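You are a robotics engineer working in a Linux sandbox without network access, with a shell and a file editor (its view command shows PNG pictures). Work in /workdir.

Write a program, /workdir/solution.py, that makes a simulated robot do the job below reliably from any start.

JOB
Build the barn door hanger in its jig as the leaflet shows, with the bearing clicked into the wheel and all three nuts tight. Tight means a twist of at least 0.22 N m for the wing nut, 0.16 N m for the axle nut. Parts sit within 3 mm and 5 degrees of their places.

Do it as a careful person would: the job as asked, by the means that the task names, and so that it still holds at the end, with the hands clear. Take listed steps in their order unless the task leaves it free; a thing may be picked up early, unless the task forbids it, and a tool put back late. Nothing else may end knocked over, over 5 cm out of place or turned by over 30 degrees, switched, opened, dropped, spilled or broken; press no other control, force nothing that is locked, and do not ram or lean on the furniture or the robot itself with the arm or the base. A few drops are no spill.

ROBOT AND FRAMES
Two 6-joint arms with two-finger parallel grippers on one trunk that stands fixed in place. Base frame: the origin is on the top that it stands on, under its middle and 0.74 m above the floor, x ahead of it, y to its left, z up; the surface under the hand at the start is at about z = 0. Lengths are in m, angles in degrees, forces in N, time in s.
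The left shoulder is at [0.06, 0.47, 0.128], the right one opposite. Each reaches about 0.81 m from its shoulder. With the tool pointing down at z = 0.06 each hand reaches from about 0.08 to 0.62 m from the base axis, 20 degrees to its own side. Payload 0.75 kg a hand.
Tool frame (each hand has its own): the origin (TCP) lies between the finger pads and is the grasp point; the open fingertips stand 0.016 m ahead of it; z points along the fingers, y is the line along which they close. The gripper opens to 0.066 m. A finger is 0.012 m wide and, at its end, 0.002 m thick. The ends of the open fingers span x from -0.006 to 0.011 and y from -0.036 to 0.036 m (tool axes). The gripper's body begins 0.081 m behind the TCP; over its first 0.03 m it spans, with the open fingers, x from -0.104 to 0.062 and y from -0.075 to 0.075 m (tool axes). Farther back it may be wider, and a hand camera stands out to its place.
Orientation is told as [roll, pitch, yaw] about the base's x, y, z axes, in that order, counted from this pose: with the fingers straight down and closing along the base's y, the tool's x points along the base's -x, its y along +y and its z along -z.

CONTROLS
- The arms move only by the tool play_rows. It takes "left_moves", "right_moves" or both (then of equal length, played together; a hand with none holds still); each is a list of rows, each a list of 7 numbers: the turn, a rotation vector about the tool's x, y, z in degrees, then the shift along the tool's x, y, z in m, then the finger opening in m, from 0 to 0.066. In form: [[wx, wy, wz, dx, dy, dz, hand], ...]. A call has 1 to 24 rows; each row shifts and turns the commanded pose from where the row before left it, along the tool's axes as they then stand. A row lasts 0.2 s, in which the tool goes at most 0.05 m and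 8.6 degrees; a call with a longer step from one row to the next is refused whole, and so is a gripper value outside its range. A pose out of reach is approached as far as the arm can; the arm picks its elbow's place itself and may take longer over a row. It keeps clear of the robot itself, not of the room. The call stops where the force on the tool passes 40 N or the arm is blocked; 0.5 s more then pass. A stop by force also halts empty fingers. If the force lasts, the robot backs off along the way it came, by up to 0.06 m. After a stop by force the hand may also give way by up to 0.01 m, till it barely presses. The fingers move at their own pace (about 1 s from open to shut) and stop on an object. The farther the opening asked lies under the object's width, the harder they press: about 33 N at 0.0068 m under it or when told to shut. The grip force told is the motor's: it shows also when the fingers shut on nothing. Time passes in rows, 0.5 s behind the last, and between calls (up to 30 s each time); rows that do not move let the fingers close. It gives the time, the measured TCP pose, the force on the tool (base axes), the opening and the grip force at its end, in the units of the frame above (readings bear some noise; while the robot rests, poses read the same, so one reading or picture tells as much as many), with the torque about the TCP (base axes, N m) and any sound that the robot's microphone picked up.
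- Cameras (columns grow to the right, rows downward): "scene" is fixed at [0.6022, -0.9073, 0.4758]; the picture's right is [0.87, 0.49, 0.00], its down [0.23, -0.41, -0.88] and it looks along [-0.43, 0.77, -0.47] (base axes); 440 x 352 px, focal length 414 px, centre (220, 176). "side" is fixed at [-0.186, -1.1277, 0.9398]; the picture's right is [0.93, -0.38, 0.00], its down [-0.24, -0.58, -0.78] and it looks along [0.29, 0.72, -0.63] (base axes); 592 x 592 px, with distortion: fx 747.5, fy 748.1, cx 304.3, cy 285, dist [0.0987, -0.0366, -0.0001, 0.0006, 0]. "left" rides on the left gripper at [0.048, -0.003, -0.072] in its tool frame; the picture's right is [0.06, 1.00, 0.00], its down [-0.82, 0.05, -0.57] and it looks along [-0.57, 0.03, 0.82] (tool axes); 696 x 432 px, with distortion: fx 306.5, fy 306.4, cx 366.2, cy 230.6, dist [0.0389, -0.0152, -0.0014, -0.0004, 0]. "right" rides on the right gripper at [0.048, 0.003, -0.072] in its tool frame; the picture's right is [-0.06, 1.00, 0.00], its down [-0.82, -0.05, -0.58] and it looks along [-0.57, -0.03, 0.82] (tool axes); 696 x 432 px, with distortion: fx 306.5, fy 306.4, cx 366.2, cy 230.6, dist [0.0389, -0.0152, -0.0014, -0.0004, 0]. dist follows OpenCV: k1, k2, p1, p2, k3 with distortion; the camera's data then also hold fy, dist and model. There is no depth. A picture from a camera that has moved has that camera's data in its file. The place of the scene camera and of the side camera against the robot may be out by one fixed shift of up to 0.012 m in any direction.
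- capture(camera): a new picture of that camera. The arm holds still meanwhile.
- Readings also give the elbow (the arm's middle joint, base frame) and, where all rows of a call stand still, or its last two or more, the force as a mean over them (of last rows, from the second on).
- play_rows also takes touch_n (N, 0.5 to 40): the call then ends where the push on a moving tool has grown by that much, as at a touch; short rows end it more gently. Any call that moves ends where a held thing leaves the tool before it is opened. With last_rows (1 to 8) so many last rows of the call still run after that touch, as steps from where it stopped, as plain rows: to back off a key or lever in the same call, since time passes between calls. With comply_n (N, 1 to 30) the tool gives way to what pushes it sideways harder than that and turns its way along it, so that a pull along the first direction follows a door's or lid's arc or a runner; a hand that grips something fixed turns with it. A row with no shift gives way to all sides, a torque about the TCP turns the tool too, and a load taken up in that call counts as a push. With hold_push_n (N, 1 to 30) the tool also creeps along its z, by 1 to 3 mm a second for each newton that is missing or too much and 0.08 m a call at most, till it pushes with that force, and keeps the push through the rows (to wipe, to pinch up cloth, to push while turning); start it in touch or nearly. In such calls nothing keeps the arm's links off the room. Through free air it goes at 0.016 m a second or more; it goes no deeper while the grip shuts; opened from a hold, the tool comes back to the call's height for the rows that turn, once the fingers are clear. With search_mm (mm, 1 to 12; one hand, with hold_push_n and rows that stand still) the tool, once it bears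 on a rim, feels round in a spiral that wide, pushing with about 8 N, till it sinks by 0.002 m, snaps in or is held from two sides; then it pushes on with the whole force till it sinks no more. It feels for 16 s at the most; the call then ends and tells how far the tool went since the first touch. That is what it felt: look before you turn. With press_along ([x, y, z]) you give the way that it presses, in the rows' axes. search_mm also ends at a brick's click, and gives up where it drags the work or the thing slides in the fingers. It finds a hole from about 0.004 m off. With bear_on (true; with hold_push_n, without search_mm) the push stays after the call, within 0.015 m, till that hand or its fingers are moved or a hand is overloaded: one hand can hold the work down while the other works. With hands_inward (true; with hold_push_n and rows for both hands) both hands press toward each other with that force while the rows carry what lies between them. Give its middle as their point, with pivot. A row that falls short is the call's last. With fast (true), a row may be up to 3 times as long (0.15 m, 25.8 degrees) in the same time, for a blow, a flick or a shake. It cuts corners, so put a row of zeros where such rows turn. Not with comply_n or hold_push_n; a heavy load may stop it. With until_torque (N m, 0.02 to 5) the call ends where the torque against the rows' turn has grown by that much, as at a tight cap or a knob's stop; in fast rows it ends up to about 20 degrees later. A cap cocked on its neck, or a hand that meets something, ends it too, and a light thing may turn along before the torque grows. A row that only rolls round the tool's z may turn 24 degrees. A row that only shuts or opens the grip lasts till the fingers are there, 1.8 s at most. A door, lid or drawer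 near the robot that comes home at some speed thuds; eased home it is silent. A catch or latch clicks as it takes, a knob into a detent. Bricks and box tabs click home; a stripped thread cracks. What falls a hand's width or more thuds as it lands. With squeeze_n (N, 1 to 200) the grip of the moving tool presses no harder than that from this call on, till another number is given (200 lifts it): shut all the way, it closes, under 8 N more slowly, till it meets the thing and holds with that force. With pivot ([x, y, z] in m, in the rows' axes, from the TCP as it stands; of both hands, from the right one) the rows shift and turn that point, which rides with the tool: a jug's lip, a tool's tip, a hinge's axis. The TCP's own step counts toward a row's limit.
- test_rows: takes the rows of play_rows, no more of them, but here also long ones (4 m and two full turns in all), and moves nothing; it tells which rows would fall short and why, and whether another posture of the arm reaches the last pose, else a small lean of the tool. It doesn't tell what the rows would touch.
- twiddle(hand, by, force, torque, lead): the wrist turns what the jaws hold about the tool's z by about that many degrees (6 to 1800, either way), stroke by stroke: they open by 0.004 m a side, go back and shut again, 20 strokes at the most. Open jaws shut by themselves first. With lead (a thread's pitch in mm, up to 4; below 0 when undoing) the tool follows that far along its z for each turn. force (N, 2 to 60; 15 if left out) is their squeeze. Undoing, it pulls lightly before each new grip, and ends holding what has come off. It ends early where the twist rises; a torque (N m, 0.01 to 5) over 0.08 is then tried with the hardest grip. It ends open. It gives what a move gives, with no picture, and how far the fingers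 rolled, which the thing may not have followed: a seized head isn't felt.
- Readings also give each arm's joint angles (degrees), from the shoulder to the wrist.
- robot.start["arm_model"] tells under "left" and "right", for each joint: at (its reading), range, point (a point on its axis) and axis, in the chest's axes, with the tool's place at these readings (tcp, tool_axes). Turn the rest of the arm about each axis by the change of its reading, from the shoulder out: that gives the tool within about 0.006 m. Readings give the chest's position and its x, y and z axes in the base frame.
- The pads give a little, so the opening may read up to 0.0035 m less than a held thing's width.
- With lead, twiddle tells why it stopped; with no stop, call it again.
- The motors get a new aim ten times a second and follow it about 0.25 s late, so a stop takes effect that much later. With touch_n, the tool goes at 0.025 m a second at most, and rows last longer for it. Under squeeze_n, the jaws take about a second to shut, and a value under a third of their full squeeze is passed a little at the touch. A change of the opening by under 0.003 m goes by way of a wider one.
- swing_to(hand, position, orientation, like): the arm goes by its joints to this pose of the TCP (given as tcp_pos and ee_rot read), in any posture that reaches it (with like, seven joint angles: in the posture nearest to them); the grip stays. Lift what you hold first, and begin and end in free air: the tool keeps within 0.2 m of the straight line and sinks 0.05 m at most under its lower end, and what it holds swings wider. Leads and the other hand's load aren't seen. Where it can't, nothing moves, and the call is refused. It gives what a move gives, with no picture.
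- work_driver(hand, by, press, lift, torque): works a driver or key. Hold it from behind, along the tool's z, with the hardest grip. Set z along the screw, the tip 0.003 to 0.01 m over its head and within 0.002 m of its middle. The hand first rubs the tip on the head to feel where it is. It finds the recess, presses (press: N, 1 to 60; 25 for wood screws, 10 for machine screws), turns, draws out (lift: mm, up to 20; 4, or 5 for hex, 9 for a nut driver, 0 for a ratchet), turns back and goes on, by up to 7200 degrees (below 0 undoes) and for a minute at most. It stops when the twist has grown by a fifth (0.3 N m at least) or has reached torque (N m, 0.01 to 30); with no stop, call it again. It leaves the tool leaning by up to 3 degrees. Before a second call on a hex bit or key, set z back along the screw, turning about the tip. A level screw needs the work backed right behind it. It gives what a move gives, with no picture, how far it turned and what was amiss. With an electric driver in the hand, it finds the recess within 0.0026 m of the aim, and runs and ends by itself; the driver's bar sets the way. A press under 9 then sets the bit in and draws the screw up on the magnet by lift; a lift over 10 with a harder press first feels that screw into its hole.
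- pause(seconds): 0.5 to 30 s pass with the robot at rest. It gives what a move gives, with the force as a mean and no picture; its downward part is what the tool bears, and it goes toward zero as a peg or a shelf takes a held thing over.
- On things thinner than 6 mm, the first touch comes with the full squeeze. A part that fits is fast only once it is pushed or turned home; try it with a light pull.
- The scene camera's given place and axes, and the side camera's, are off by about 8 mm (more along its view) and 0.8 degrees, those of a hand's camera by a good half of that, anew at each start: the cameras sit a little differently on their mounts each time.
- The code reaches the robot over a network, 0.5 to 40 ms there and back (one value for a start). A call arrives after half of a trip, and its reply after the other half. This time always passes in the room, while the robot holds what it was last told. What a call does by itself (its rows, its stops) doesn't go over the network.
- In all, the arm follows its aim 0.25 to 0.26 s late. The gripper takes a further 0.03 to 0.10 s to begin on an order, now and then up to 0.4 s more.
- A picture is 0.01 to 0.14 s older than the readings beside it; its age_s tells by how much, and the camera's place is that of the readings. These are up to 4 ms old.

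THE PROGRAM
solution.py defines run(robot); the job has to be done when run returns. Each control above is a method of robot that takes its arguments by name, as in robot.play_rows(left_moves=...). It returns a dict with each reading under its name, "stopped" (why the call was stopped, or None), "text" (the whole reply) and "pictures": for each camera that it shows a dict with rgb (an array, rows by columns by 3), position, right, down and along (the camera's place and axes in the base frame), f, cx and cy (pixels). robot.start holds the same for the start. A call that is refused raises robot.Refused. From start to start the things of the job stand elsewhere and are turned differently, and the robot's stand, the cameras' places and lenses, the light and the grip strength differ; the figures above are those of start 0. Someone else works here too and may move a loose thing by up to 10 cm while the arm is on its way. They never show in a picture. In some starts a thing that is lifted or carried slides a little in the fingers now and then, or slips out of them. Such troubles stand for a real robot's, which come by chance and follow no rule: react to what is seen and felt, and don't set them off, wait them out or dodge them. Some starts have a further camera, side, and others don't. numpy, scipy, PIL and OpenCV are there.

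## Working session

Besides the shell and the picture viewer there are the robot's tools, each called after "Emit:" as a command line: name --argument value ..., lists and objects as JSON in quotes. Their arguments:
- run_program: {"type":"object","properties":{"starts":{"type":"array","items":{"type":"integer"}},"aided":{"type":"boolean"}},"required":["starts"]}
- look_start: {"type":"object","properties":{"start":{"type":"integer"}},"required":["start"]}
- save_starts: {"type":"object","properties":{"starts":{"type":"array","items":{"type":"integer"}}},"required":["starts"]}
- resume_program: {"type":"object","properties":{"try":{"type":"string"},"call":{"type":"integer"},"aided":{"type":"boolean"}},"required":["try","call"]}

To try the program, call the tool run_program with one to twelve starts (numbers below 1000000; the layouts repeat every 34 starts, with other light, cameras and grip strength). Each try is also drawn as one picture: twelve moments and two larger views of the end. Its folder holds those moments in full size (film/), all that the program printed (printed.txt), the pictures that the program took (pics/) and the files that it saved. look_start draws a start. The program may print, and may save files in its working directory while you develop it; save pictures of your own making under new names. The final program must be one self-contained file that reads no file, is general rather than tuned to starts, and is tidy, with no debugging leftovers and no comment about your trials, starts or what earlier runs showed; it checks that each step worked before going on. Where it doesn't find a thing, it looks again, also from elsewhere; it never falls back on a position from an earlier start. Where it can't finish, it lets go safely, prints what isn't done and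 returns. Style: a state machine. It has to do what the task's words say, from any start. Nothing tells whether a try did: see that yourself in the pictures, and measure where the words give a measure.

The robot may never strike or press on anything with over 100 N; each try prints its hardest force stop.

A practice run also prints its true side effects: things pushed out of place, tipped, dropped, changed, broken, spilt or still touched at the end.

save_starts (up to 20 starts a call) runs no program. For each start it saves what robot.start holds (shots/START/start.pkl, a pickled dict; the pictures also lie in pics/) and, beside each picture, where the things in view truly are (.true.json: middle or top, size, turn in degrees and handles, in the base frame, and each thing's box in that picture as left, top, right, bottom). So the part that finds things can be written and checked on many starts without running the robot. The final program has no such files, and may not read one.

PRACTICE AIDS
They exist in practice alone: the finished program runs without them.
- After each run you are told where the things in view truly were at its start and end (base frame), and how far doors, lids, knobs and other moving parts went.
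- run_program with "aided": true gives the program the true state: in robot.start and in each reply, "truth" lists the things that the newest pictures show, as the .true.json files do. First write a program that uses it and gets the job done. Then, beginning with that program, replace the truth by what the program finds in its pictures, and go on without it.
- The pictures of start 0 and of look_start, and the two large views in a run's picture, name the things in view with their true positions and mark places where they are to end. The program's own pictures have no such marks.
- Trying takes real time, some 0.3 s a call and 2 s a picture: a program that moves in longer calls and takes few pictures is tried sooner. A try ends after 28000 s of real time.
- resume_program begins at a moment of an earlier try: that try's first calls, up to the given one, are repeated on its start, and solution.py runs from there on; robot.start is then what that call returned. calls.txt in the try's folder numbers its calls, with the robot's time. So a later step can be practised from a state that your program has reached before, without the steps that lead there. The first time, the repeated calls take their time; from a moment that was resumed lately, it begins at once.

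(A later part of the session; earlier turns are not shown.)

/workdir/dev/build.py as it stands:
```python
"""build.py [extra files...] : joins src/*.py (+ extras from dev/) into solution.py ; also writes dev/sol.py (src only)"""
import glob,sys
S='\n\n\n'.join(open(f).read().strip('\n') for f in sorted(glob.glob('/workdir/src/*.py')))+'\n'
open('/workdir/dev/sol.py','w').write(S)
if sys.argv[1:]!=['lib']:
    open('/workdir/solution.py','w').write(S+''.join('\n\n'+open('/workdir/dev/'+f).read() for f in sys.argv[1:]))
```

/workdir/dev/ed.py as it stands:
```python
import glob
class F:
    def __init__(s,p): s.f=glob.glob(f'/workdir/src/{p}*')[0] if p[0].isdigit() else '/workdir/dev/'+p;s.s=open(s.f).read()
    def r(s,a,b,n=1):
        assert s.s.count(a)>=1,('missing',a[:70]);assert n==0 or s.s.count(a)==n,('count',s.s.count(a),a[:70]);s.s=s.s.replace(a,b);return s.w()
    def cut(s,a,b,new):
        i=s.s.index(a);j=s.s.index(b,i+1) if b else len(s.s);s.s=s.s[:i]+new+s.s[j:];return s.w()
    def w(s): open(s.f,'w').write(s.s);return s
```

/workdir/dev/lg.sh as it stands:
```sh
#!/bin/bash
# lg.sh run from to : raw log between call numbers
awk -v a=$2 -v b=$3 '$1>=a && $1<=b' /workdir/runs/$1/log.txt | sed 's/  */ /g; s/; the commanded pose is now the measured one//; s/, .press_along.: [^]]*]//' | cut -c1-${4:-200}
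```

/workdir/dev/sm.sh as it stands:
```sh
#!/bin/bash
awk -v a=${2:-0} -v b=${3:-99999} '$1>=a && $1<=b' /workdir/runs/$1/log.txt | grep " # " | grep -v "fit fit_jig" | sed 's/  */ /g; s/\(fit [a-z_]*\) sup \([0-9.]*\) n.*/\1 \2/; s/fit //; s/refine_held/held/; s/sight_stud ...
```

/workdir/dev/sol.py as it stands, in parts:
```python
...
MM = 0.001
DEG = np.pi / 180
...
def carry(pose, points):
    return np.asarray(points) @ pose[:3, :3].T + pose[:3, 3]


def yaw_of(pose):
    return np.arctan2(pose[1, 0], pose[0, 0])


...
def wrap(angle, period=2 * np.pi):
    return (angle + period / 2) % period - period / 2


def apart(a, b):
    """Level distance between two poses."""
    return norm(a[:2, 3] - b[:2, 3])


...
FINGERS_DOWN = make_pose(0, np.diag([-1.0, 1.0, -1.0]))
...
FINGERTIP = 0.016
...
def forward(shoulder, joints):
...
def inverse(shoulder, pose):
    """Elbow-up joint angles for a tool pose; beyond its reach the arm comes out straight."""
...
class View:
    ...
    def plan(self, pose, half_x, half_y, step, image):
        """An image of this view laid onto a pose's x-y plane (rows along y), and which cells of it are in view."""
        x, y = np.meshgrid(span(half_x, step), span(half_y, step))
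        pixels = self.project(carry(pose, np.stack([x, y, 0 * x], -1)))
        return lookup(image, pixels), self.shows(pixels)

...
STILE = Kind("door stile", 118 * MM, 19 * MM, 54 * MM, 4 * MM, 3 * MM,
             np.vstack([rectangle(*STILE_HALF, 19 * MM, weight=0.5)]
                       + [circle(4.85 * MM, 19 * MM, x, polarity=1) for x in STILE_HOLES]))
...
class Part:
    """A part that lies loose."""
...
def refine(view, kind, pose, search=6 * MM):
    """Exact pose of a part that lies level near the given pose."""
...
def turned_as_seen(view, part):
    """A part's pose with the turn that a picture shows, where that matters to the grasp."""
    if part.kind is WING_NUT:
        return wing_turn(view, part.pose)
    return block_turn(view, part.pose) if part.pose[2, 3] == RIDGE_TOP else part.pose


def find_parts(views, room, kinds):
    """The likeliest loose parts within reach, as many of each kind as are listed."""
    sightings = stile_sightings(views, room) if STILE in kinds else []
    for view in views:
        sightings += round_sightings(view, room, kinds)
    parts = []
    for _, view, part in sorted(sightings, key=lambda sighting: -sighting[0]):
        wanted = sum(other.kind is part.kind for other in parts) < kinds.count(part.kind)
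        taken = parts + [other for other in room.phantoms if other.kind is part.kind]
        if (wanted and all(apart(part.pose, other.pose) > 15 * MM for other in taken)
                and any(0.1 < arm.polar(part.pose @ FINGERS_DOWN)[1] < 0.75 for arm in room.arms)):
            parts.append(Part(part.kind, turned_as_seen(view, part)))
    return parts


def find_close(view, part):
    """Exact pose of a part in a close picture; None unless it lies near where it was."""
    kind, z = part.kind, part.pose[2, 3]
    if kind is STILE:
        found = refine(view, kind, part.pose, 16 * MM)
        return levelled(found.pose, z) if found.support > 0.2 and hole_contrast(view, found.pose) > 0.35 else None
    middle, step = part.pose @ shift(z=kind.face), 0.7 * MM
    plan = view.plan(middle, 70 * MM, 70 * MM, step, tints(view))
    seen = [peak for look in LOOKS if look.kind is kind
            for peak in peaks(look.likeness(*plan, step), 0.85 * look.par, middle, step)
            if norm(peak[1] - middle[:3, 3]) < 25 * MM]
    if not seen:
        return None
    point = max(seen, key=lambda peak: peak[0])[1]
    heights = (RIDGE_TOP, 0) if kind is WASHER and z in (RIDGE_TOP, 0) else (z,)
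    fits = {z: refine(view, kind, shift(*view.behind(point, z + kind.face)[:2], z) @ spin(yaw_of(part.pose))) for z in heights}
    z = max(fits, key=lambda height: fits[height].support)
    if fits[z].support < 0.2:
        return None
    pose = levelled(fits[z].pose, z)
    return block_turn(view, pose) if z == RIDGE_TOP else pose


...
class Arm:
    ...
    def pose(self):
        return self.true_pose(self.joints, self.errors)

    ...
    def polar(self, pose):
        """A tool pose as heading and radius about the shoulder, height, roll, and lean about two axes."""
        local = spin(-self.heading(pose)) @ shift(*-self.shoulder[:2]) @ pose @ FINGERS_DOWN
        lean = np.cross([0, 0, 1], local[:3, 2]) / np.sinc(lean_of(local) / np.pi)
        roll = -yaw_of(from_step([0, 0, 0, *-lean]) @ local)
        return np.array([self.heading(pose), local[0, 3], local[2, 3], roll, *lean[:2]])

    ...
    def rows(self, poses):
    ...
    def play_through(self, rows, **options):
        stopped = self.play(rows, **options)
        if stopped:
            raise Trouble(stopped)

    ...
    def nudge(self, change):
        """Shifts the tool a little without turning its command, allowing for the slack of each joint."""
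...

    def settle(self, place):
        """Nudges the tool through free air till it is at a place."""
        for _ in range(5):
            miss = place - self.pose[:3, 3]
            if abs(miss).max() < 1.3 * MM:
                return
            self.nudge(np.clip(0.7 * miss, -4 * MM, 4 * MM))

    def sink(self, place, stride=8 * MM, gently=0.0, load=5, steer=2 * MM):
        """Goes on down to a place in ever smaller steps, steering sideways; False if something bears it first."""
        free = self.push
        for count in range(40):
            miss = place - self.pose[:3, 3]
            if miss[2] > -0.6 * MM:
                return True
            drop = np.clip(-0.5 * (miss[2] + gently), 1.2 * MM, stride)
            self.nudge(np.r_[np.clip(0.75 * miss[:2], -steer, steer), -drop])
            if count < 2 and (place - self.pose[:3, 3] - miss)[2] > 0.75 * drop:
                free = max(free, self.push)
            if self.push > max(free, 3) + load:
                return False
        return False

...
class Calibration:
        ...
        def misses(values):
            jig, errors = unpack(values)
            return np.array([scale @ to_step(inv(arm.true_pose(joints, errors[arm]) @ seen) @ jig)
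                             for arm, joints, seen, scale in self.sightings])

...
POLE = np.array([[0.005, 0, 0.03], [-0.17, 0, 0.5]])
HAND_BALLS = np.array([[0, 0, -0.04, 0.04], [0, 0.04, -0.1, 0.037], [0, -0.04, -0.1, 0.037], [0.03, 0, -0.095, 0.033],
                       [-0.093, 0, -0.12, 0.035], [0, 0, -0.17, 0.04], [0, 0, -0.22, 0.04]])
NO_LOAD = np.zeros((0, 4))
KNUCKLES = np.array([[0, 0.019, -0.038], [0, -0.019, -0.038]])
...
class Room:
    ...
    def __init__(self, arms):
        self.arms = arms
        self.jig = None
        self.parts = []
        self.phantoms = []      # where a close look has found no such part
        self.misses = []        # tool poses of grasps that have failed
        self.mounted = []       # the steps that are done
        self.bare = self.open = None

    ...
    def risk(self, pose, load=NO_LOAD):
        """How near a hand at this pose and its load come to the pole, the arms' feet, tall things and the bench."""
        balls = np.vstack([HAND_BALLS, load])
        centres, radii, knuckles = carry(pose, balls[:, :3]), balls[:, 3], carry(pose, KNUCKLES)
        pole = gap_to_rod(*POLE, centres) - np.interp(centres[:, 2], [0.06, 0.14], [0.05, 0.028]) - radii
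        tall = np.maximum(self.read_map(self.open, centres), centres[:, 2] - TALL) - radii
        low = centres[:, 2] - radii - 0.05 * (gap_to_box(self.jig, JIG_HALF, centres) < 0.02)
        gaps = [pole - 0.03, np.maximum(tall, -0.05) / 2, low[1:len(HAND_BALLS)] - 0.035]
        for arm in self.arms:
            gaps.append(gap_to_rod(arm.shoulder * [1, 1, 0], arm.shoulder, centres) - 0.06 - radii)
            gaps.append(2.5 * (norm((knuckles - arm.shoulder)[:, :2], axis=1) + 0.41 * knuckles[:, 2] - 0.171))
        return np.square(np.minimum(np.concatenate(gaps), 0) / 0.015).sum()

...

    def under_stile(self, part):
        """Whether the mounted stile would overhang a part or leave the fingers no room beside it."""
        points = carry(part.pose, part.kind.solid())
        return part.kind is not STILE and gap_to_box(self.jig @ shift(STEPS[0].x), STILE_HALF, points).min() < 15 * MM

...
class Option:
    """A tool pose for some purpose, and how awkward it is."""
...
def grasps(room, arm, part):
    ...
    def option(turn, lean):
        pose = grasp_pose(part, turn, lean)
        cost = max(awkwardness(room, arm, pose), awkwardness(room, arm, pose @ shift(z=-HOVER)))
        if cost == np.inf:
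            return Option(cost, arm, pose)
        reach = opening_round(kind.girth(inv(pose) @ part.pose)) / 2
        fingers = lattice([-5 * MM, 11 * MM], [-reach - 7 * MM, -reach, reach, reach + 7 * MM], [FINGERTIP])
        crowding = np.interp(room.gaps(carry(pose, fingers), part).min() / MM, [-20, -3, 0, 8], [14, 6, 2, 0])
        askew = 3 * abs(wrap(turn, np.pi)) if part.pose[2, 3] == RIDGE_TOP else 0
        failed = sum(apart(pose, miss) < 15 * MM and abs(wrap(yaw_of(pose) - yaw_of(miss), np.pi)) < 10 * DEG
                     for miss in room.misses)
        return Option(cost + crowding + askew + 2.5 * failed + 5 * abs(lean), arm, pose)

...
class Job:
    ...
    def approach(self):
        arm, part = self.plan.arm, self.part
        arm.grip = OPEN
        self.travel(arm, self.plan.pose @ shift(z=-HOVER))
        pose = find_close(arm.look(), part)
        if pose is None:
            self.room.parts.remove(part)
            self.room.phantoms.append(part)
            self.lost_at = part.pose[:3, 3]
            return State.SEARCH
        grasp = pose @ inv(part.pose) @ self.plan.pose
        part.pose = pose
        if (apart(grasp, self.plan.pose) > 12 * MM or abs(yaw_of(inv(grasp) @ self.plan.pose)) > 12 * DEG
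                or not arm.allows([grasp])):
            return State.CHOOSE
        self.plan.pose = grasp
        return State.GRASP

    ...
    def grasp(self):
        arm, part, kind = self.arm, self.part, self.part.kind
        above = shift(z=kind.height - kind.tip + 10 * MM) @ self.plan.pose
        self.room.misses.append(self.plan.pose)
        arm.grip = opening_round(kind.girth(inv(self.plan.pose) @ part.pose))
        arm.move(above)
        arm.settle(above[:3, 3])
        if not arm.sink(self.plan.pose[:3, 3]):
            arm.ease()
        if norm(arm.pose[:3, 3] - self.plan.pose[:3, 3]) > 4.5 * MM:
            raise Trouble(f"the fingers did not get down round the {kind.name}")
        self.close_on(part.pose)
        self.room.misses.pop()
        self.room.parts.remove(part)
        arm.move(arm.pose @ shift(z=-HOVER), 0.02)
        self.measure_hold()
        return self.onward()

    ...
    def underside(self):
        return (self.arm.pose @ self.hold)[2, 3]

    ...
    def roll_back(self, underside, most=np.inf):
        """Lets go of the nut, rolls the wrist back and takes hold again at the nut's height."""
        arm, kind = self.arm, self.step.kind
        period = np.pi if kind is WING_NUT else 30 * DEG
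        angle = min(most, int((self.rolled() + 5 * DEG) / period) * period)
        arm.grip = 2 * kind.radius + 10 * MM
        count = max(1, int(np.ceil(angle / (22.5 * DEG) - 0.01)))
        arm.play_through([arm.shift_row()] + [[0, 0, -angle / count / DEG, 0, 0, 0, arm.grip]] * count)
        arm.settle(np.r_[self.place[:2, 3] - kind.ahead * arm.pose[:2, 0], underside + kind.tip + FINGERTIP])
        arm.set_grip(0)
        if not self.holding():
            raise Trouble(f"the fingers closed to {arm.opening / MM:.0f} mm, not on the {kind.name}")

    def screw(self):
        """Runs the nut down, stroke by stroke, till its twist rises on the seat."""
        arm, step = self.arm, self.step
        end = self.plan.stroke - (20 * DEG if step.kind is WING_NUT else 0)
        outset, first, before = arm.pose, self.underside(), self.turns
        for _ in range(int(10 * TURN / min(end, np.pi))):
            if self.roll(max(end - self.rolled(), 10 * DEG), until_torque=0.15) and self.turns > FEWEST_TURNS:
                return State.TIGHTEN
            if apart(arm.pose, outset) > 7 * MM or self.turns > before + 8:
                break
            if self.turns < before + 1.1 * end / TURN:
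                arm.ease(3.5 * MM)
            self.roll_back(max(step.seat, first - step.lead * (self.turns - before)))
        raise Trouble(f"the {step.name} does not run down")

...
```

```bash
cd /workdir && dev/lg.sh 029_start148 255 304 170
```

```text
255 333s l nudge<sink<lower 1 | 188.1 -82.3 68.7 | -2.2 2.6 23.9 |F 3 -13 11 |T -0.04 |g 15.5 26 
255 # under 45.2 off [ 0.08 -0.22 -5.81]
255 # STATE SCREW inner wing nut cpu 28
256 338s l roll<screw 9 | 184.1 -82.9 67.6 | 3.1 -1.6 -176.4 |F -2 4 6 |T 0.17 |g 15.1 24 {'until_torque': 0.15} 
257 338s l ease<screw 1 | 184.1 -82.8 67.6 | 3.1 -1.6 -176.5 |F -2 8 0 |T 0.16 |g 15.1 25 
258 341s l roll_back<screw 9 | 184.5 -81.5 65.0 | -2.5 1.5 2.2 |F -3 9 -0 |T -0.08 |g 49.3 0 
259 342s l nudge<settle<roll_back 1 | 189.6 -82.4 68.0 | -2.3 1.6 3.0 |F -6 20 -2 |T 0.06 |g 49.3 0 
260 343s l nudge<settle<roll_back 1 | 190.0 -83.0 69.4 | -2.3 1.6 3.0 |F -5 21 -3 |T 0.01 |g 49.3 0 
261 343s l nudge<settle<roll_back 1 | 189.9 -83.2 69.5 | -2.3 1.6 3.1 |F 2 -4 1 |T -0.12 |g 49.3 0 
262 344s l nudge<settle<roll_back 1 | 187.4 -83.7 67.7 | -2.2 1.6 3.1 |F 4 -13 3 |T -0.08 |g 49.3 0 
263 346s l set_grip<roll_back<screw 2 | 187.0 -83.5 67.7 | -2.2 1.6 3.2 |F 3 -9 2 |T -0.12 |g 15.5 25 
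264 349s l roll<screw 8 | 185.2 -83.3 67.0 | 2.1 -1.8 -175.7 |F 2 -8 4 |T 0.11 |g 15.1 25 {'until_torque': 0.15} 
265 351s l roll_back<screw 9 | 184.9 -82.6 66.8 | -2.0 1.8 2.6 |F -3 16 -2 |T -0.06 |g 49.3 0 
266 352s l nudge<settle<roll_back 1 | 187.0 -83.7 65.9 | -2.3 1.8 3.3 |F -5 20 -2 |T 0.05 |g 49.3 0 
267 354s l set_grip<roll_back<screw 2 | 187.5 -83.9 65.3 | -2.0 1.9 3.3 |F -2 6 2 |T 0.10 |g 15.1 25 
268 356s l roll<screw 8 | 184.4 -84.2 64.7 | 1.8 -2.1 -175.9 |F -1 1 3 |T 0.16 |g 14.4 25 {'until_torque': 0.15} 
269 358s l roll_back<screw 9 | 187.8 -85.6 63.6 | -2.4 1.6 2.6 |F -1 -0 0 |T -0.07 |g 48.6 0 
270 359s l nudge<settle<roll_back 1 | 187.1 -82.5 63.6 | -1.5 1.8 3.4 |F -1 3 -3 |T -0.07 |g 48.6 0 
271 360s l nudge<settle<roll_back 1 | 187.3 -82.9 67.3 | -1.6 1.8 3.4 |F -2 12 -4 |T -0.11 |g 48.6 0 
272 362s l set_grip<roll_back<screw 2 | 187.1 -83.2 70.2 | -1.6 1.8 3.3 |F -3 15 0 |T -0.03 |g 14.4 25 
273 365s l roll<screw 8 | 184.9 -84.1 69.3 | 1.8 -1.8 -176.0 |F 3 -16 6 |T 0.12 |g 14.4 25 {'until_torque': 0.15} 
274 368s l roll_back<screw 9 | 185.4 -84.5 69.2 | -2.0 1.6 2.6 |F 1 -4 0 |T -0.09 |g 49.3 0 
275 368s l nudge<settle<roll_back 1 | 188.1 -83.0 67.5 | -1.8 1.6 3.3 |F 3 -18 0 |T 0.11 |g 49.3 0 
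276 369s l nudge<settle<roll_back 1 | 187.9 -82.0 63.5 | -1.5 1.7 3.3 |F 7 -22 -0 |T -0.01 |g 49.3 0 
277 370s l nudge<settle<roll_back 1 | 187.7 -81.4 63.7 | -1.3 1.7 3.3 |F -1 10 -4 |T -0.05 |g 49.3 0 
278 370s l nudge<settle<roll_back 1 | 188.0 -82.9 67.1 | -1.7 1.7 3.3 |F -2 14 -4 |T -0.11 |g 49.3 0 
279 371s l nudge<settle<roll_back 1 | 188.0 -83.1 67.4 | -1.7 1.6 3.3 |F 2 -4 -1 |T -0.12 |g 49.3 0 
280 373s l set_grip<roll_back<screw 2 | 186.6 -83.4 67.6 | -1.8 1.6 3.4 |F 4 -10 -0 |T -0.06 |g 14.4 25 
281 376s l roll<screw 9 | 186.0 -83.4 67.3 | 1.9 -1.7 -176.2 |F 2 -5 -0 |T 0.15 |g 14.4 25 {'until_torque': 0.15} 
282 379s l roll_back<screw 9 | 185.6 -82.5 67.1 | -1.6 1.6 2.6 |F 1 0 -1 |T -0.08 |g 49.3 0 
283 380s l nudge<settle<roll_back 1 | 186.2 -83.7 67.1 | -2.0 1.6 3.0 |F -0 1 1 |T 0.03 |g 49.3 0 
284 381s l nudge<settle<roll_back 1 | 186.9 -84.1 66.9 | -2.2 1.6 3.0 |F 1 -5 1 |T 0.08 |g 49.3 0 
285 382s l nudge<settle<roll_back 1 | 186.8 -84.4 65.8 | -2.2 1.5 3.0 |F 4 -12 3 |T -0.04 |g 49.3 0 
286 382s l nudge<settle<roll_back 1 | 186.8 -84.0 65.8 | -2.1 1.6 3.0 |F 2 -9 1 |T 0.04 |g 49.3 0 
287 384s l set_grip<roll_back<screw 2 | 186.5 -83.2 64.6 | -2.2 1.6 3.1 |F 5 -21 4 |T 0.09 |g 14.4 25 
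288 386s l roll<screw 8 | 186.1 -82.9 64.3 | 2.1 -1.8 -176.4 |F 0 -4 0 |T 0.15 |g 14.4 25 {'until_torque': 0.15} 
289 389s l roll_back<screw 9 | 185.9 -82.3 64.6 | -2.0 1.8 2.3 |F 1 -5 -1 |T -0.10 |g 49.3 0 
290 390s l set_grip<roll_back<screw 2 | 185.8 -83.0 64.7 | -2.2 1.8 2.9 |F 1 -6 -0 |T -0.09 |g 14.4 25 
291 394s l roll<screw 8 | 186.6 -82.9 64.4 | 2.1 -1.8 -175.9 |F -2 6 -0 |T 0.12 |g 14.4 25 {'until_torque': 0.15} 
292 396s l roll_back<screw 9 | 186.7 -81.1 63.6 | -1.7 1.7 3.0 |F -0 2 -1 |T -0.06 |g 49.3 0 
293 397s l nudge<settle<roll_back 1 | 187.2 -83.9 61.4 | -2.1 1.6 3.5 |F -4 20 -2 |T -0.09 |g 49.3 0 
294 398s l nudge<settle<roll_back 1 | 187.5 -85.5 64.0 | -2.4 1.6 3.5 |F -4 21 -2 |T -0.09 |g 49.3 0 
295 399s l nudge<settle<roll_back 1 | 187.2 -84.2 64.1 | -2.0 1.7 3.6 |F 2 -4 -2 |T -0.10 |g 49.3 0 
296 400s l set_grip<roll_back<screw 2 | 187.1 -83.9 64.2 | -1.9 1.7 3.6 |F 2 -6 0 |T -0.07 |g 14.4 25 
297 404s l roll<screw 9 | 185.6 -83.5 63.7 | 1.7 -1.7 -176.1 |F -4 14 -0 |T 0.11 |g 14.4 25 {'until_torque': 0.15} 
298 407s l roll_back<screw 9 | 185.9 -85.2 64.9 | -2.2 1.5 2.6 |F 3 -11 2 |T -0.08 |g 49.7 0 
299 407s l nudge<settle<roll_back 1 | 186.5 -84.5 61.7 | -2.1 1.5 3.0 |F 4 -18 1 |T 0.08 |g 49.7 0 
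300 408s l nudge<settle<roll_back 1 | 187.1 -83.2 60.0 | -1.8 1.5 3.0 |F 5 -21 -0 |T 0.11 |g 49.7 0 
301 409s l nudge<settle<roll_back 1 | 186.9 -82.6 61.1 | -1.6 1.6 3.0 |F -2 10 -4 |T -0.04 |g 49.7 0 
302 410s l nudge<settle<roll_back 1 | 187.1 -82.8 64.0 | -1.7 1.6 3.0 |F -2 13 -3 |T -0.06 |g 49.7 0 
303 411s l set_grip<roll_back<screw 2 | 187.1 -83.7 69.3 | -1.9 1.5 3.0 |F -2 9 0 |T -0.03 |g 6.8 25 
303 # EXC Trouble('the fingers closed to 7 mm, not on the wing nut')
303 # STATE RECOVER inner wing nut cpu 28
304 412s l recover 1 | 187.1 -83.7 69.3 | -1.9 1.5 3.0 |F -1 9 -1 |T -0.02 |g 6.8 25 
304 # STATE RELEASE inner wing nut cpu 28
```

```bash
cd /workdir/dev && sleep 100; cat fake_before.txt
```

```text
0 l0.2 l0.2 l0.5 r0.0 r0.0 r0.0 r0.0 r0.3 s300 2s
1 l0.2 l0.3 l0.3 r0.0 r0.0 r1.8/20d r0.0 r0.2 s300 2s
2 l1.2/10d l0.2 r0.3 r0.0 r0.0 r0.0 r0.0 r0.2 s300 2s
3 l0.2 l0.2 l0.5 r0.0 r0.0 r0.0 r0.0 r0.2 s300 2s
4 l0.2 l0.2 l0.4 r0.0 r0.0 r0.1 r0.0 r0.9 s300 2s
5 l0.1 l0.2 l0.2 r3.6/30d r0.2 r0.0 r0.0 r0.4 s300 2s
6 l0.2 l0.2 l0.5 r0.0 r0.0 r0.0 r0.0 r0.2 s300 2s
7 r1.2/10d r0.2 r0.3 r0.0 r0.1 r0.1 r0.0 r0.3 s300 2s
8 l0.9/10d l0.2 l4.0>R1.2[0.12 0.06] r3.2/30d r0.0 r0.0 r0.0 r0.2 s300 4s
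9 l0.0 l0.2 l0.4 NONE r0.0 r0.1 r0.0 r0.3 s300 1s
10 l0.2 l0.2 l0.3 r0.2 r0.0 r0.0 r1.6/10d r0.2 s300 2s
11 r1.9/20d l0.2 l2.2 r0.0 r0.0 r0.0 r0.0 r0.2 s300 2s
12 l0.2 l0.2 l0.4 r0.0 r0.0 r0.0 r0.0 r0.2 s300 2s
13 r0.1 r0.2 r4.9/10d>R0.7[ 0.42 -0.06] l0.0 r0.2 l12.8 l0.0 l0.7 s180 7s
14 l0.9/10d l0.2 l0.4 r0.0 r0.1 r0.0 r0.0 r0.2 s300 2s
15 l0.2 l0.2 r1.0 r0.0 r0.0 r0.0 r0.0 r0.2 s300 2s
16 l0.2 l0.2 r0.2 r0.4 r0.0 r0.0 r0.0 r0.3 s300 2s
17 l4.1>R1.0[0.21 0.06] r0.3 l4.2>R0.8[0.12 0.06] r0.0 r0.0 r0.0 r0.0 r0.3 s300 5s
18 l0.2 l0.2 l4.2>R1.1[0.12 0.06] r0.0 r0.0 r0.0 r0.0 r0.2 s300 4s
19 r0.3 r0.2 r8.5/30d>R0.6[-0.15 -0.09] r0.0 r0.0 r0.1 r0.0 r0.2 s300 6s
20 l0.3 l0.2 l0.5 r0.1 r0.0 r0.0 r0.0 r0.2 s300 2s
21 l0.2 l0.2 l0.5 r0.1 r0.0 r0.1 r0.0 r0.2 s300 2s
22 r0.2 r0.3 l4.0>R0.7[0.15 0.06] r0.1 r0.0 r0.0 r0.0 r0.3 s300 3s
23 l0.1 l0.2 l0.4 r0.1 r0.0 r0.0 r0.9/10d r0.2 s300 1s
24 l0.2 l0.2 r0.2 r0.2 r0.7 r0.0 r0.9/10d r0.2 s300 2s
25 l0.1 l0.2 l0.5 r0.0 r1.5/10d r0.0 r0.0 r0.2 s300 2s
26 r0.2 r0.2 r0.2 l0.0 l0.1 l0.0 l0.0 l0.7 s180 2s
27 l0.1 l0.2 l0.4 r0.0 r0.0 r0.0 r0.0 r0.2 s300 2s
28 l0.1 l0.2 l0.2 r0.0 r0.0 r0.0 r2.0/20d r0.2 s300 2s
29 r0.2 r0.2 r1.2 l0.0 l0.0 l0.0 l0.0 l0.7 s180 2s
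30 l0.2 l0.2 l0.2 r0.0 r0.0 r0.1 r0.0 r0.2 s300 2s
31 l0.1 l0.2 l6.0 r0.0 r0.0 r0.0 r0.0 r0.2 s300 2s
32 l2.0/20d l0.2 l0.2 r0.0 r0.0 r0.0 r0.0 r0.6 s300 2s
33 l0.1 l0.2 l0.2 r0.1 r0.0 r0.0 r0.0 r0.2 s300 2s

real	1m23.839s
user	1m23.188s
sys	0m0.787s
```

```bash
cd /workdir/dev && python3 - <<'E'
from ed import F
f=F('40')
f.r("found = refine(view, kind, part.pose, 16 * MM)","found = refine(view, kind, part.pose, 30 * MM)")
f.cut('''    parts = []
    for _, view, part in sorted(sightings''','''def find_close''','''    parts = []
    for _, view, part in sorted(sightings, key=lambda sighting: room.let_downs(sighting[2]) - sighting[0]):
        wanted = sum(other.kind is part.kind for other in parts) < kinds.count(part.kind) and room.let_downs(part) < 2
        if (wanted and all(apart(part.pose, other.pose) > 15 * MM for other in parts)
                and any(0.1 < arm.polar(part.pose @ FINGERS_DOWN)[1] < 0.75 for arm in room.arms)):
            parts.append(Part(part.kind, turned_as_seen(view, part)))
    return parts


''')
f=F('60')
f.r('''self.misses = []        # tool poses of grasps that have failed''','''self.misses = []        # grasps that have failed''')
f.r('''    def under_stile(self, part):''','''    def let_downs(self, part):
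        """How often a close look has found no such part at its place."""
        return sum(other.kind is part.kind and apart(other.pose, part.pose) < 15 * MM for other in self.phantoms)

    def under_stile(self, part):''')
f.r('''        failed = sum(apart(pose, miss) < 15 * MM and abs(wrap(yaw_of(pose) - yaw_of(miss), np.pi)) < 10 * DEG
                     for miss in room.misses)
        return Option(cost + crowding + askew + 2.5 * failed + 5 * abs(lean), arm, pose)''','''        failed = sum(apart(pose, miss.pose) < 15 * MM and abs(wrap(yaw_of(pose) - yaw_of(miss.pose), np.pi)) < 10 * DEG
                     for miss in room.misses if miss.arm is arm)
        return Option(cost + crowding + askew + 2.5 * failed + (8 if kind is STILE else 5) * abs(lean), arm, pose)''')
f.cut('HAND_BALLS =','NO_LOAD =','''FINGER_BALLS = np.array([[0, 0, -0.04, 0.03], [0, 0.035, 0, 0.02], [0, -0.035, 0, 0.02]])
HAND_BALLS = np.array([[0, 0.04, -0.1, 0.037], [0, -0.04, -0.1, 0.037], [0.03, 0, -0.095, 0.033],
                       [-0.093, 0, -0.12, 0.035], [0, 0, -0.17, 0.04], [0, 0, -0.22, 0.04]])
''')
f.r("balls = np.vstack([HAND_BALLS, load])","balls = np.vstack([HAND_BALLS, FINGER_BALLS, load])")
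f.r("low[1:len(HAND_BALLS)]","low[:len(HAND_BALLS)]")
f=F('50')
f.cut('    def settle(self, place):','    def sink(','''    def settle(self, place, within=1.3 * MM):
        """Nudges the tool through free air till it is that near to a place along each of its own axes."""
        for _ in range(5):
            miss = carry(inv(self.pose), place)
            if (abs(miss) < within).all():
                return
            self.nudge(self.pose[:3, :3] @ np.clip(0.7 * miss * (abs(miss) > within / 2), -4 * MM, 4 * MM))

    def relax(self):
        """Takes the lead off the joints, so that the tool does not creep on."""
        relaxed = forward(self.shoulder, inverse(self.shoulder, self.command) - self.slack)
        self.play_through(self.rows([self.command, relaxed]))
        self.slack = np.zeros(6)

''')
f=F('70')
f.r('''            self.room.phantoms.append(part)
''','''            self.room.phantoms.append(part)
            self.room.misses.append(self.plan)
''')
f.r("self.room.misses.append(self.plan.pose)","self.room.misses.append(self.plan)")
f.r('''        arm.settle(np.r_[self.place[:2, 3] - kind.ahead * arm.pose[:2, 0], underside + kind.tip + FINGERTIP])
''','''        tips = max(self.step.seat + kind.tip, underside + 0.5 * MM)
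        arm.settle(np.r_[self.place[:2, 3] - kind.ahead * arm.pose[:2, 0], tips + FINGERTIP], np.array([1.4, 2.2, 2]) * MM)
        arm.relax()
''')
f.r("outset, first, before = arm.pose, self.underside(), self.turns","first, before = self.underside(), self.turns")
f.r("apart(arm.pose, outset) > 7 * MM","apart(arm.pose, self.place) > 9 * MM")
f.r("self.roll_back(max(step.seat, first - step.lead * (self.turns - before)))","self.roll_back(first - step.lead * (self.turns - before))")
E
python3 fake.py 5 8 11 13 16 17 19 28 31 32; cd ..; python3 dev/build.py h.py g.py; dev/sm.sh 029_start148 200 256 | cut -c1-100; echo "029_start148 255" > dev/resume.txt; ls runs/029_start148/ck | tr '\n' ' '; sed -n 1,3p runs/029_start148/calls.txt; grep -n "^ *25[45]" runs/029_start148/calls.txt
```

```text
5 l0.1 l0.2 l0.2 r3.6/30d r0.2 r0.0 r0.0 r0.4 s300 2s
8 l1.4/10d l0.2 l4.0>R1.2[0.12 0.06] r3.2/30d r0.0 r0.0 r0.0 r0.2 s300 4s
11 r2.5/10d l0.2 l3.8 r0.0 r0.0 r0.0 r0.0 r0.2 s300 2s
13 r0.1 r0.2 r4.9/10d>R0.7[ 0.42 -0.06] l0.0 r0.2 l12.9 l0.1 l0.9 s180 7s
16 l0.2 l0.2 r0.2 r0.4 r0.0 r0.0 r0.0 r0.3 s300 2s
17 l4.1>R1.0[0.21 0.06] r0.3 l4.2>R0.8[0.12 0.06] r0.0 r0.0 r0.0 r0.0 r0.3 s300 5s
19 r0.3 r0.2 r7.9/30d>R0.6[-0.15 -0.09] r0.0 r0.0 r0.1 r0.0 r0.2 s300 6s
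28 l0.1 l0.2 l0.2 r0.0 r0.0 r0.0 r2.0/20d r0.2 s300 2s
31 l0.1 l0.2 l6.0 r0.0 r0.0 r0.0 r0.0 r0.2 s300 2s
32 l2.5/10d l0.2 l0.2 r0.0 r0.0 r0.0 r0.0 r0.6 s300 2s

211 TIGHTEN 
212 RELEASE 
214 CHECK ss 0.85; ss 0.53; find_on_stud 0.58; height 36.7;
217 CHOOSE plan left cost 0.35 [-51.06 378.88 19. 56.94 0. 0. ];
218 APPROACH refine 0.66;
222 GRASP held 0.77; hold [ 3.02 -0.05 19.07] under 37.0 yaw 0.2;
234 AIM held 0.80; ss 0.84; ss 0.62; plan left cost 0.32 [-76.5 557.41 70.15 -99.88 0.6 0.66] stroke
240 INSERT under 45.2 off [ 0.08 -0.22 -5.81];
255 SCREW 

0.pkl 108.pkl 114.pkl 124.pkl 126.pkl 129.pkl 131.pkl 135.pkl 147.pkl 153.pkl 165.pkl 211.pkl 212.pkl 214.pkl 217.pkl 218.pkl 222.pkl 234.pkl 240.pkl 255.pkl 303.pkl 304.pkl 306.pkl 309.pkl 316.pkl 333.pkl 334.pkl 336.pkl 339.pkl 342.pkl 346.pkl 357.pkl 363.pkl 376.pkl 378.pkl 381.pkl 382.pkl 386.pkl 395.pkl 401.pkl 416.pkl 418.pkl 421.pkl 422.pkl 426.pkl 434.pkl 440.pkl 451.pkl 453.pkl 456.pkl 468.pkl 471.pkl 472.pkl 476.pkl 486.pkl 492.pkl 501.pkl 503.pkl 506.pkl 507.pkl 511.pkl 522.pkl 529.pkl 539.pkl 565.pkl 566.pkl 568.pkl 571.pkl 58.pkl 93.pkl 94.pkl 98.pkl 1 5.6 s play_rows
2 7.5 s play_rows
3 12.9 s play_rows
254:254 332.6 s play_rows
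255:255 333.3 s play_rows
```

Emit:
resume_program --try "029_start148" --call 255

```text
start 148: the program ran to its end; ended at 715 s after 307 calls; force stops 0; side effects: none; picture: runs/030_start148/film.png
truly, at the start (base frame, m): door stile middle [0.371, 0.028, 0.01], turned 159.0 degrees; spacer middle [0.072, -0.237, 0.005], turned -42.0 degrees; roller wheel middle [0.299, -0.196, 0.008], turned 146.0 degrees; washer middle [0.195, -0.425, 0.015], turned -90.0 degrees; wing nut middle [0.305, 0.173, 0.01], turned -107.0 degrees; wing nut middle [0.276, 0.277, 0.01], turned -92.0 degrees; ball bearing middle [0.333, -0.357, 0.005], turned 88.0 degrees; axle nut middle [0.451, -0.152, 0.007], turned 17.0 degrees; hanger strap middle [0.195, -0.099, 0.039], turned -90.0 degrees; leaflet middle [0.54, -0.463, 0.133], turned -98.0 degrees
truly, at the end (base frame, m): door stile middle [0.196, -0.016, 0.026], turned -91.0 degrees; spacer middle [0.194, -0.206, 0.022], turned -71.0 degrees; roller wheel middle [0.195, -0.206, 0.035], turned 164.0 degrees; washer middle [0.195, -0.207, 0.047], turned -25.0 degrees; wing nut middle [0.195, -0.075, 0.046], turned -11.0 degrees; wing nut middle [0.195, 0.005, 0.046], turned 6.0 degrees; ball bearing middle [0.195, -0.206, 0.041], turned 123.0 degrees; axle nut middle [0.194, -0.206, 0.056], turned -178.0 degrees; leaflet middle [0.54, -0.463, 0.133], turned -98.0 degrees
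inner wing nut: done
spacer: done
roller wheel: done
ball bearing: done
washer: done
axle nut: done
the hanger is built
```

```bash
cd /workdir && dev/lg.sh 030_start148 255 330 130 | grep -v "roll<screw\|roll_back<screw 9" | cut -d' ' -f1,4- | sed 's/<settle<roll_back//; s/<roll_back<screw//' | head -50
```

```text
255 SCREW inner wing nut cpu 1
257 ease<screw 1 | 184.2 -83.0 67.5 | 3.1 -1.6 -176.5 |F -2 9 1 |T 0.14 |g 15.1 25 
259 nudge 1 | 189.6 -82.4 66.1 | -2.4 1.7 3.4 |F -6 20 -2 |T 0.10 |g 49.3 0 
260 nudge 1 | 189.7 -82.8 66.9 | -2.5 1.7 3.4 |F -2 5 0 |T 0.00 |g 49.3 0 
261 nudge 1 | 189.7 -83.1 66.4 | -2.5 1.7 3.4 |F 3 -12 2 |T -0.09 |g 49.3 0 
262 nudge 1 | 187.9 -82.2 63.9 | -2.2 1.7 3.4 |F 5 -15 2 |T -0.11 |g 49.3 0 
263 relax 1 | 187.8 -82.2 63.9 | -2.2 1.7 3.5 |F 3 -10 0 |T -0.05 |g 49.3 0 
264 set_grip 2 | 187.5 -82.7 63.9 | -2.4 1.7 3.4 |F 0 4 0 |T -0.05 |g 15.5 25 
267 relax 1 | 186.3 -82.3 63.8 | -2.1 1.6 2.8 |F -0 -1 -0 |T -0.08 |g 49.3 0 
268 set_grip 2 | 186.5 -83.1 63.8 | -2.2 1.6 3.3 |F 0 4 0 |T -0.05 |g 14.4 25 
271 relax 1 | 186.2 -82.9 62.4 | -2.3 1.6 2.6 |F 2 -11 2 |T -0.13 |g 49.3 0 
272 set_grip 2 | 186.0 -82.9 62.5 | -2.3 1.6 2.9 |F 3 -11 2 |T -0.11 |g 14.4 26 
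275 relax 1 | 185.8 -82.8 61.4 | -2.2 1.8 3.2 |F 0 -6 0 |T -0.08 |g 49.3 0 
276 set_grip 2 | 185.6 -83.1 61.6 | -2.3 1.8 3.4 |F 2 -10 1 |T 0.07 |g 14.4 25 
279 relax 1 | 186.9 -82.1 61.6 | -2.1 1.6 3.1 |F 2 -3 0 |T -0.09 |g 49.3 0 
280 set_grip 2 | 187.0 -83.1 61.7 | -2.3 1.6 3.4 |F -1 4 -0 |T 0.06 |g 14.4 25 
283 relax 1 | 186.2 -82.8 61.0 | -2.1 1.7 3.2 |F 0 -1 0 |T -0.11 |g 49.3 0 
284 set_grip 2 | 186.0 -83.1 61.1 | -2.3 1.7 3.2 |F -0 -1 0 |T 0.01 |g 14.4 25 
287 relax 1 | 187.0 -82.1 60.9 | -2.0 1.6 3.2 |F -0 3 -0 |T -0.11 |g 49.3 0 
288 set_grip 2 | 187.1 -82.9 60.4 | -2.2 1.5 3.3 |F -0 1 -2 |T -0.01 |g 14.4 25 
291 nudge 1 | 186.5 -82.0 59.0 | -1.9 1.6 3.2 |F -4 16 -4 |T -0.05 |g 49.3 0 
292 relax 1 | 186.5 -82.1 59.1 | -1.9 1.6 3.2 |F -2 5 -1 |T -0.07 |g 49.3 0 
293 set_grip 2 | 186.7 -83.1 59.4 | -2.2 1.6 3.2 |F -2 6 0 |T 0.02 |g 14.4 24 
296 relax 1 | 186.0 -82.7 59.9 | -2.1 1.8 2.9 |F -1 1 -1 |T -0.12 |g 49.3 0 
297 set_grip 2 | 185.9 -83.1 59.9 | -2.2 1.8 3.2 |F -1 5 -1 |T -0.06 |g 14.4 25 
300 relax 1 | 186.3 -81.8 59.1 | -2.0 1.8 3.1 |F -2 11 -3 |T -0.08 |g 49.3 0 
301 set_grip 2 | 186.8 -83.3 59.1 | -2.3 1.7 3.5 |F 3 -13 3 |T -0.02 |g 14.4 25 
304 relax 1 | 186.5 -83.5 58.8 | -2.4 1.7 3.1 |F 1 -2 0 |T -0.08 |g 49.3 0 
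305 set_grip 2 | 186.5 -83.3 58.8 | -2.3 1.7 3.4 |F 1 -2 0 |T -0.10 |g 14.4 25 
308 nudge 1 | 185.9 -81.6 58.2 | -1.9 1.8 3.2 |F -4 16 -3 |T -0.11 |g 49.3 0 
309 relax 1 | 186.1 -82.4 59.8 | -2.0 1.8 3.2 |F 0 -2 0 |T -0.10 |g 49.3 0 
310 set_grip 2 | 186.1 -83.0 60.0 | -2.3 1.8 3.3 |F 4 -13 3 |T 0.04 |g 14.4 25 
311 TIGHTEN inner wing nut cpu 1
312 roll<tighten 20 | 185.9 -82.8 59.9 | -3.0 -0.2 -43.0 |F -5 18 -0 |T 0.18 |g 15.1 25 {'until_torque': 0.5} {'stopped': '
312 RELEASE inner wing nut cpu 1
313 set_grip<release 2 | 185.6 -81.8 59.8 | -2.8 0.0 -42.9 |F -3 15 -2 |T 0.04 |g 29.2 0 
314 move<rise<release 2 | 186.0 -82.2 81.8 | -2.7 0.1 -43.3 |F 0 2 -5 |T 0.08 |g 29.2 0 
314 CHECK inner wing nut cpu 1
315 travel<check 3 | 170.4 -68.6 87.8 | -3.8 -0.2 -43.4 |F 2 -13 2 |T -0.10 |g 65.9 0 
316 look<look<check 1 | 170.4 -68.6 87.6 | -3.8 -0.2 -43.4 |F 2 -12 2 |T -0.10 |g 65.9 0 
317 sight_studs sup 0.92 n 90 [ 0.15 -0.22 -0.21 -0.2 0.03 -0.02]
317 sight_studs sup 0.48 n 62 [-0.01 -0.03 0. 0. -0. 0. ]
317 find_on_stud sup 0.60 n 97 [ 0.03 -0.02 0.07 0. 0. 0.54]
317 36.6
317 CHOOSE inner wing nut cpu 1
318 park<use<first_allowed 24 | 378.7 443.1 289.3 | -3.9 -1.2 30.0 |F 7 -0 4 |T -0.10 |g 65.9 0 
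319 park<use<first_allowed 4 | 335.9 508.0 324.6 | -3.9 -1.5 42.8 |F 1 -1 -7 |T -0.01 |g 65.9 0 
320 every row is in reach
320 right cost 0.00 [ 88.83 237.33 19. -1.17 0. 0. ] stroke 0
320 APPROACH spacer cpu 1
```

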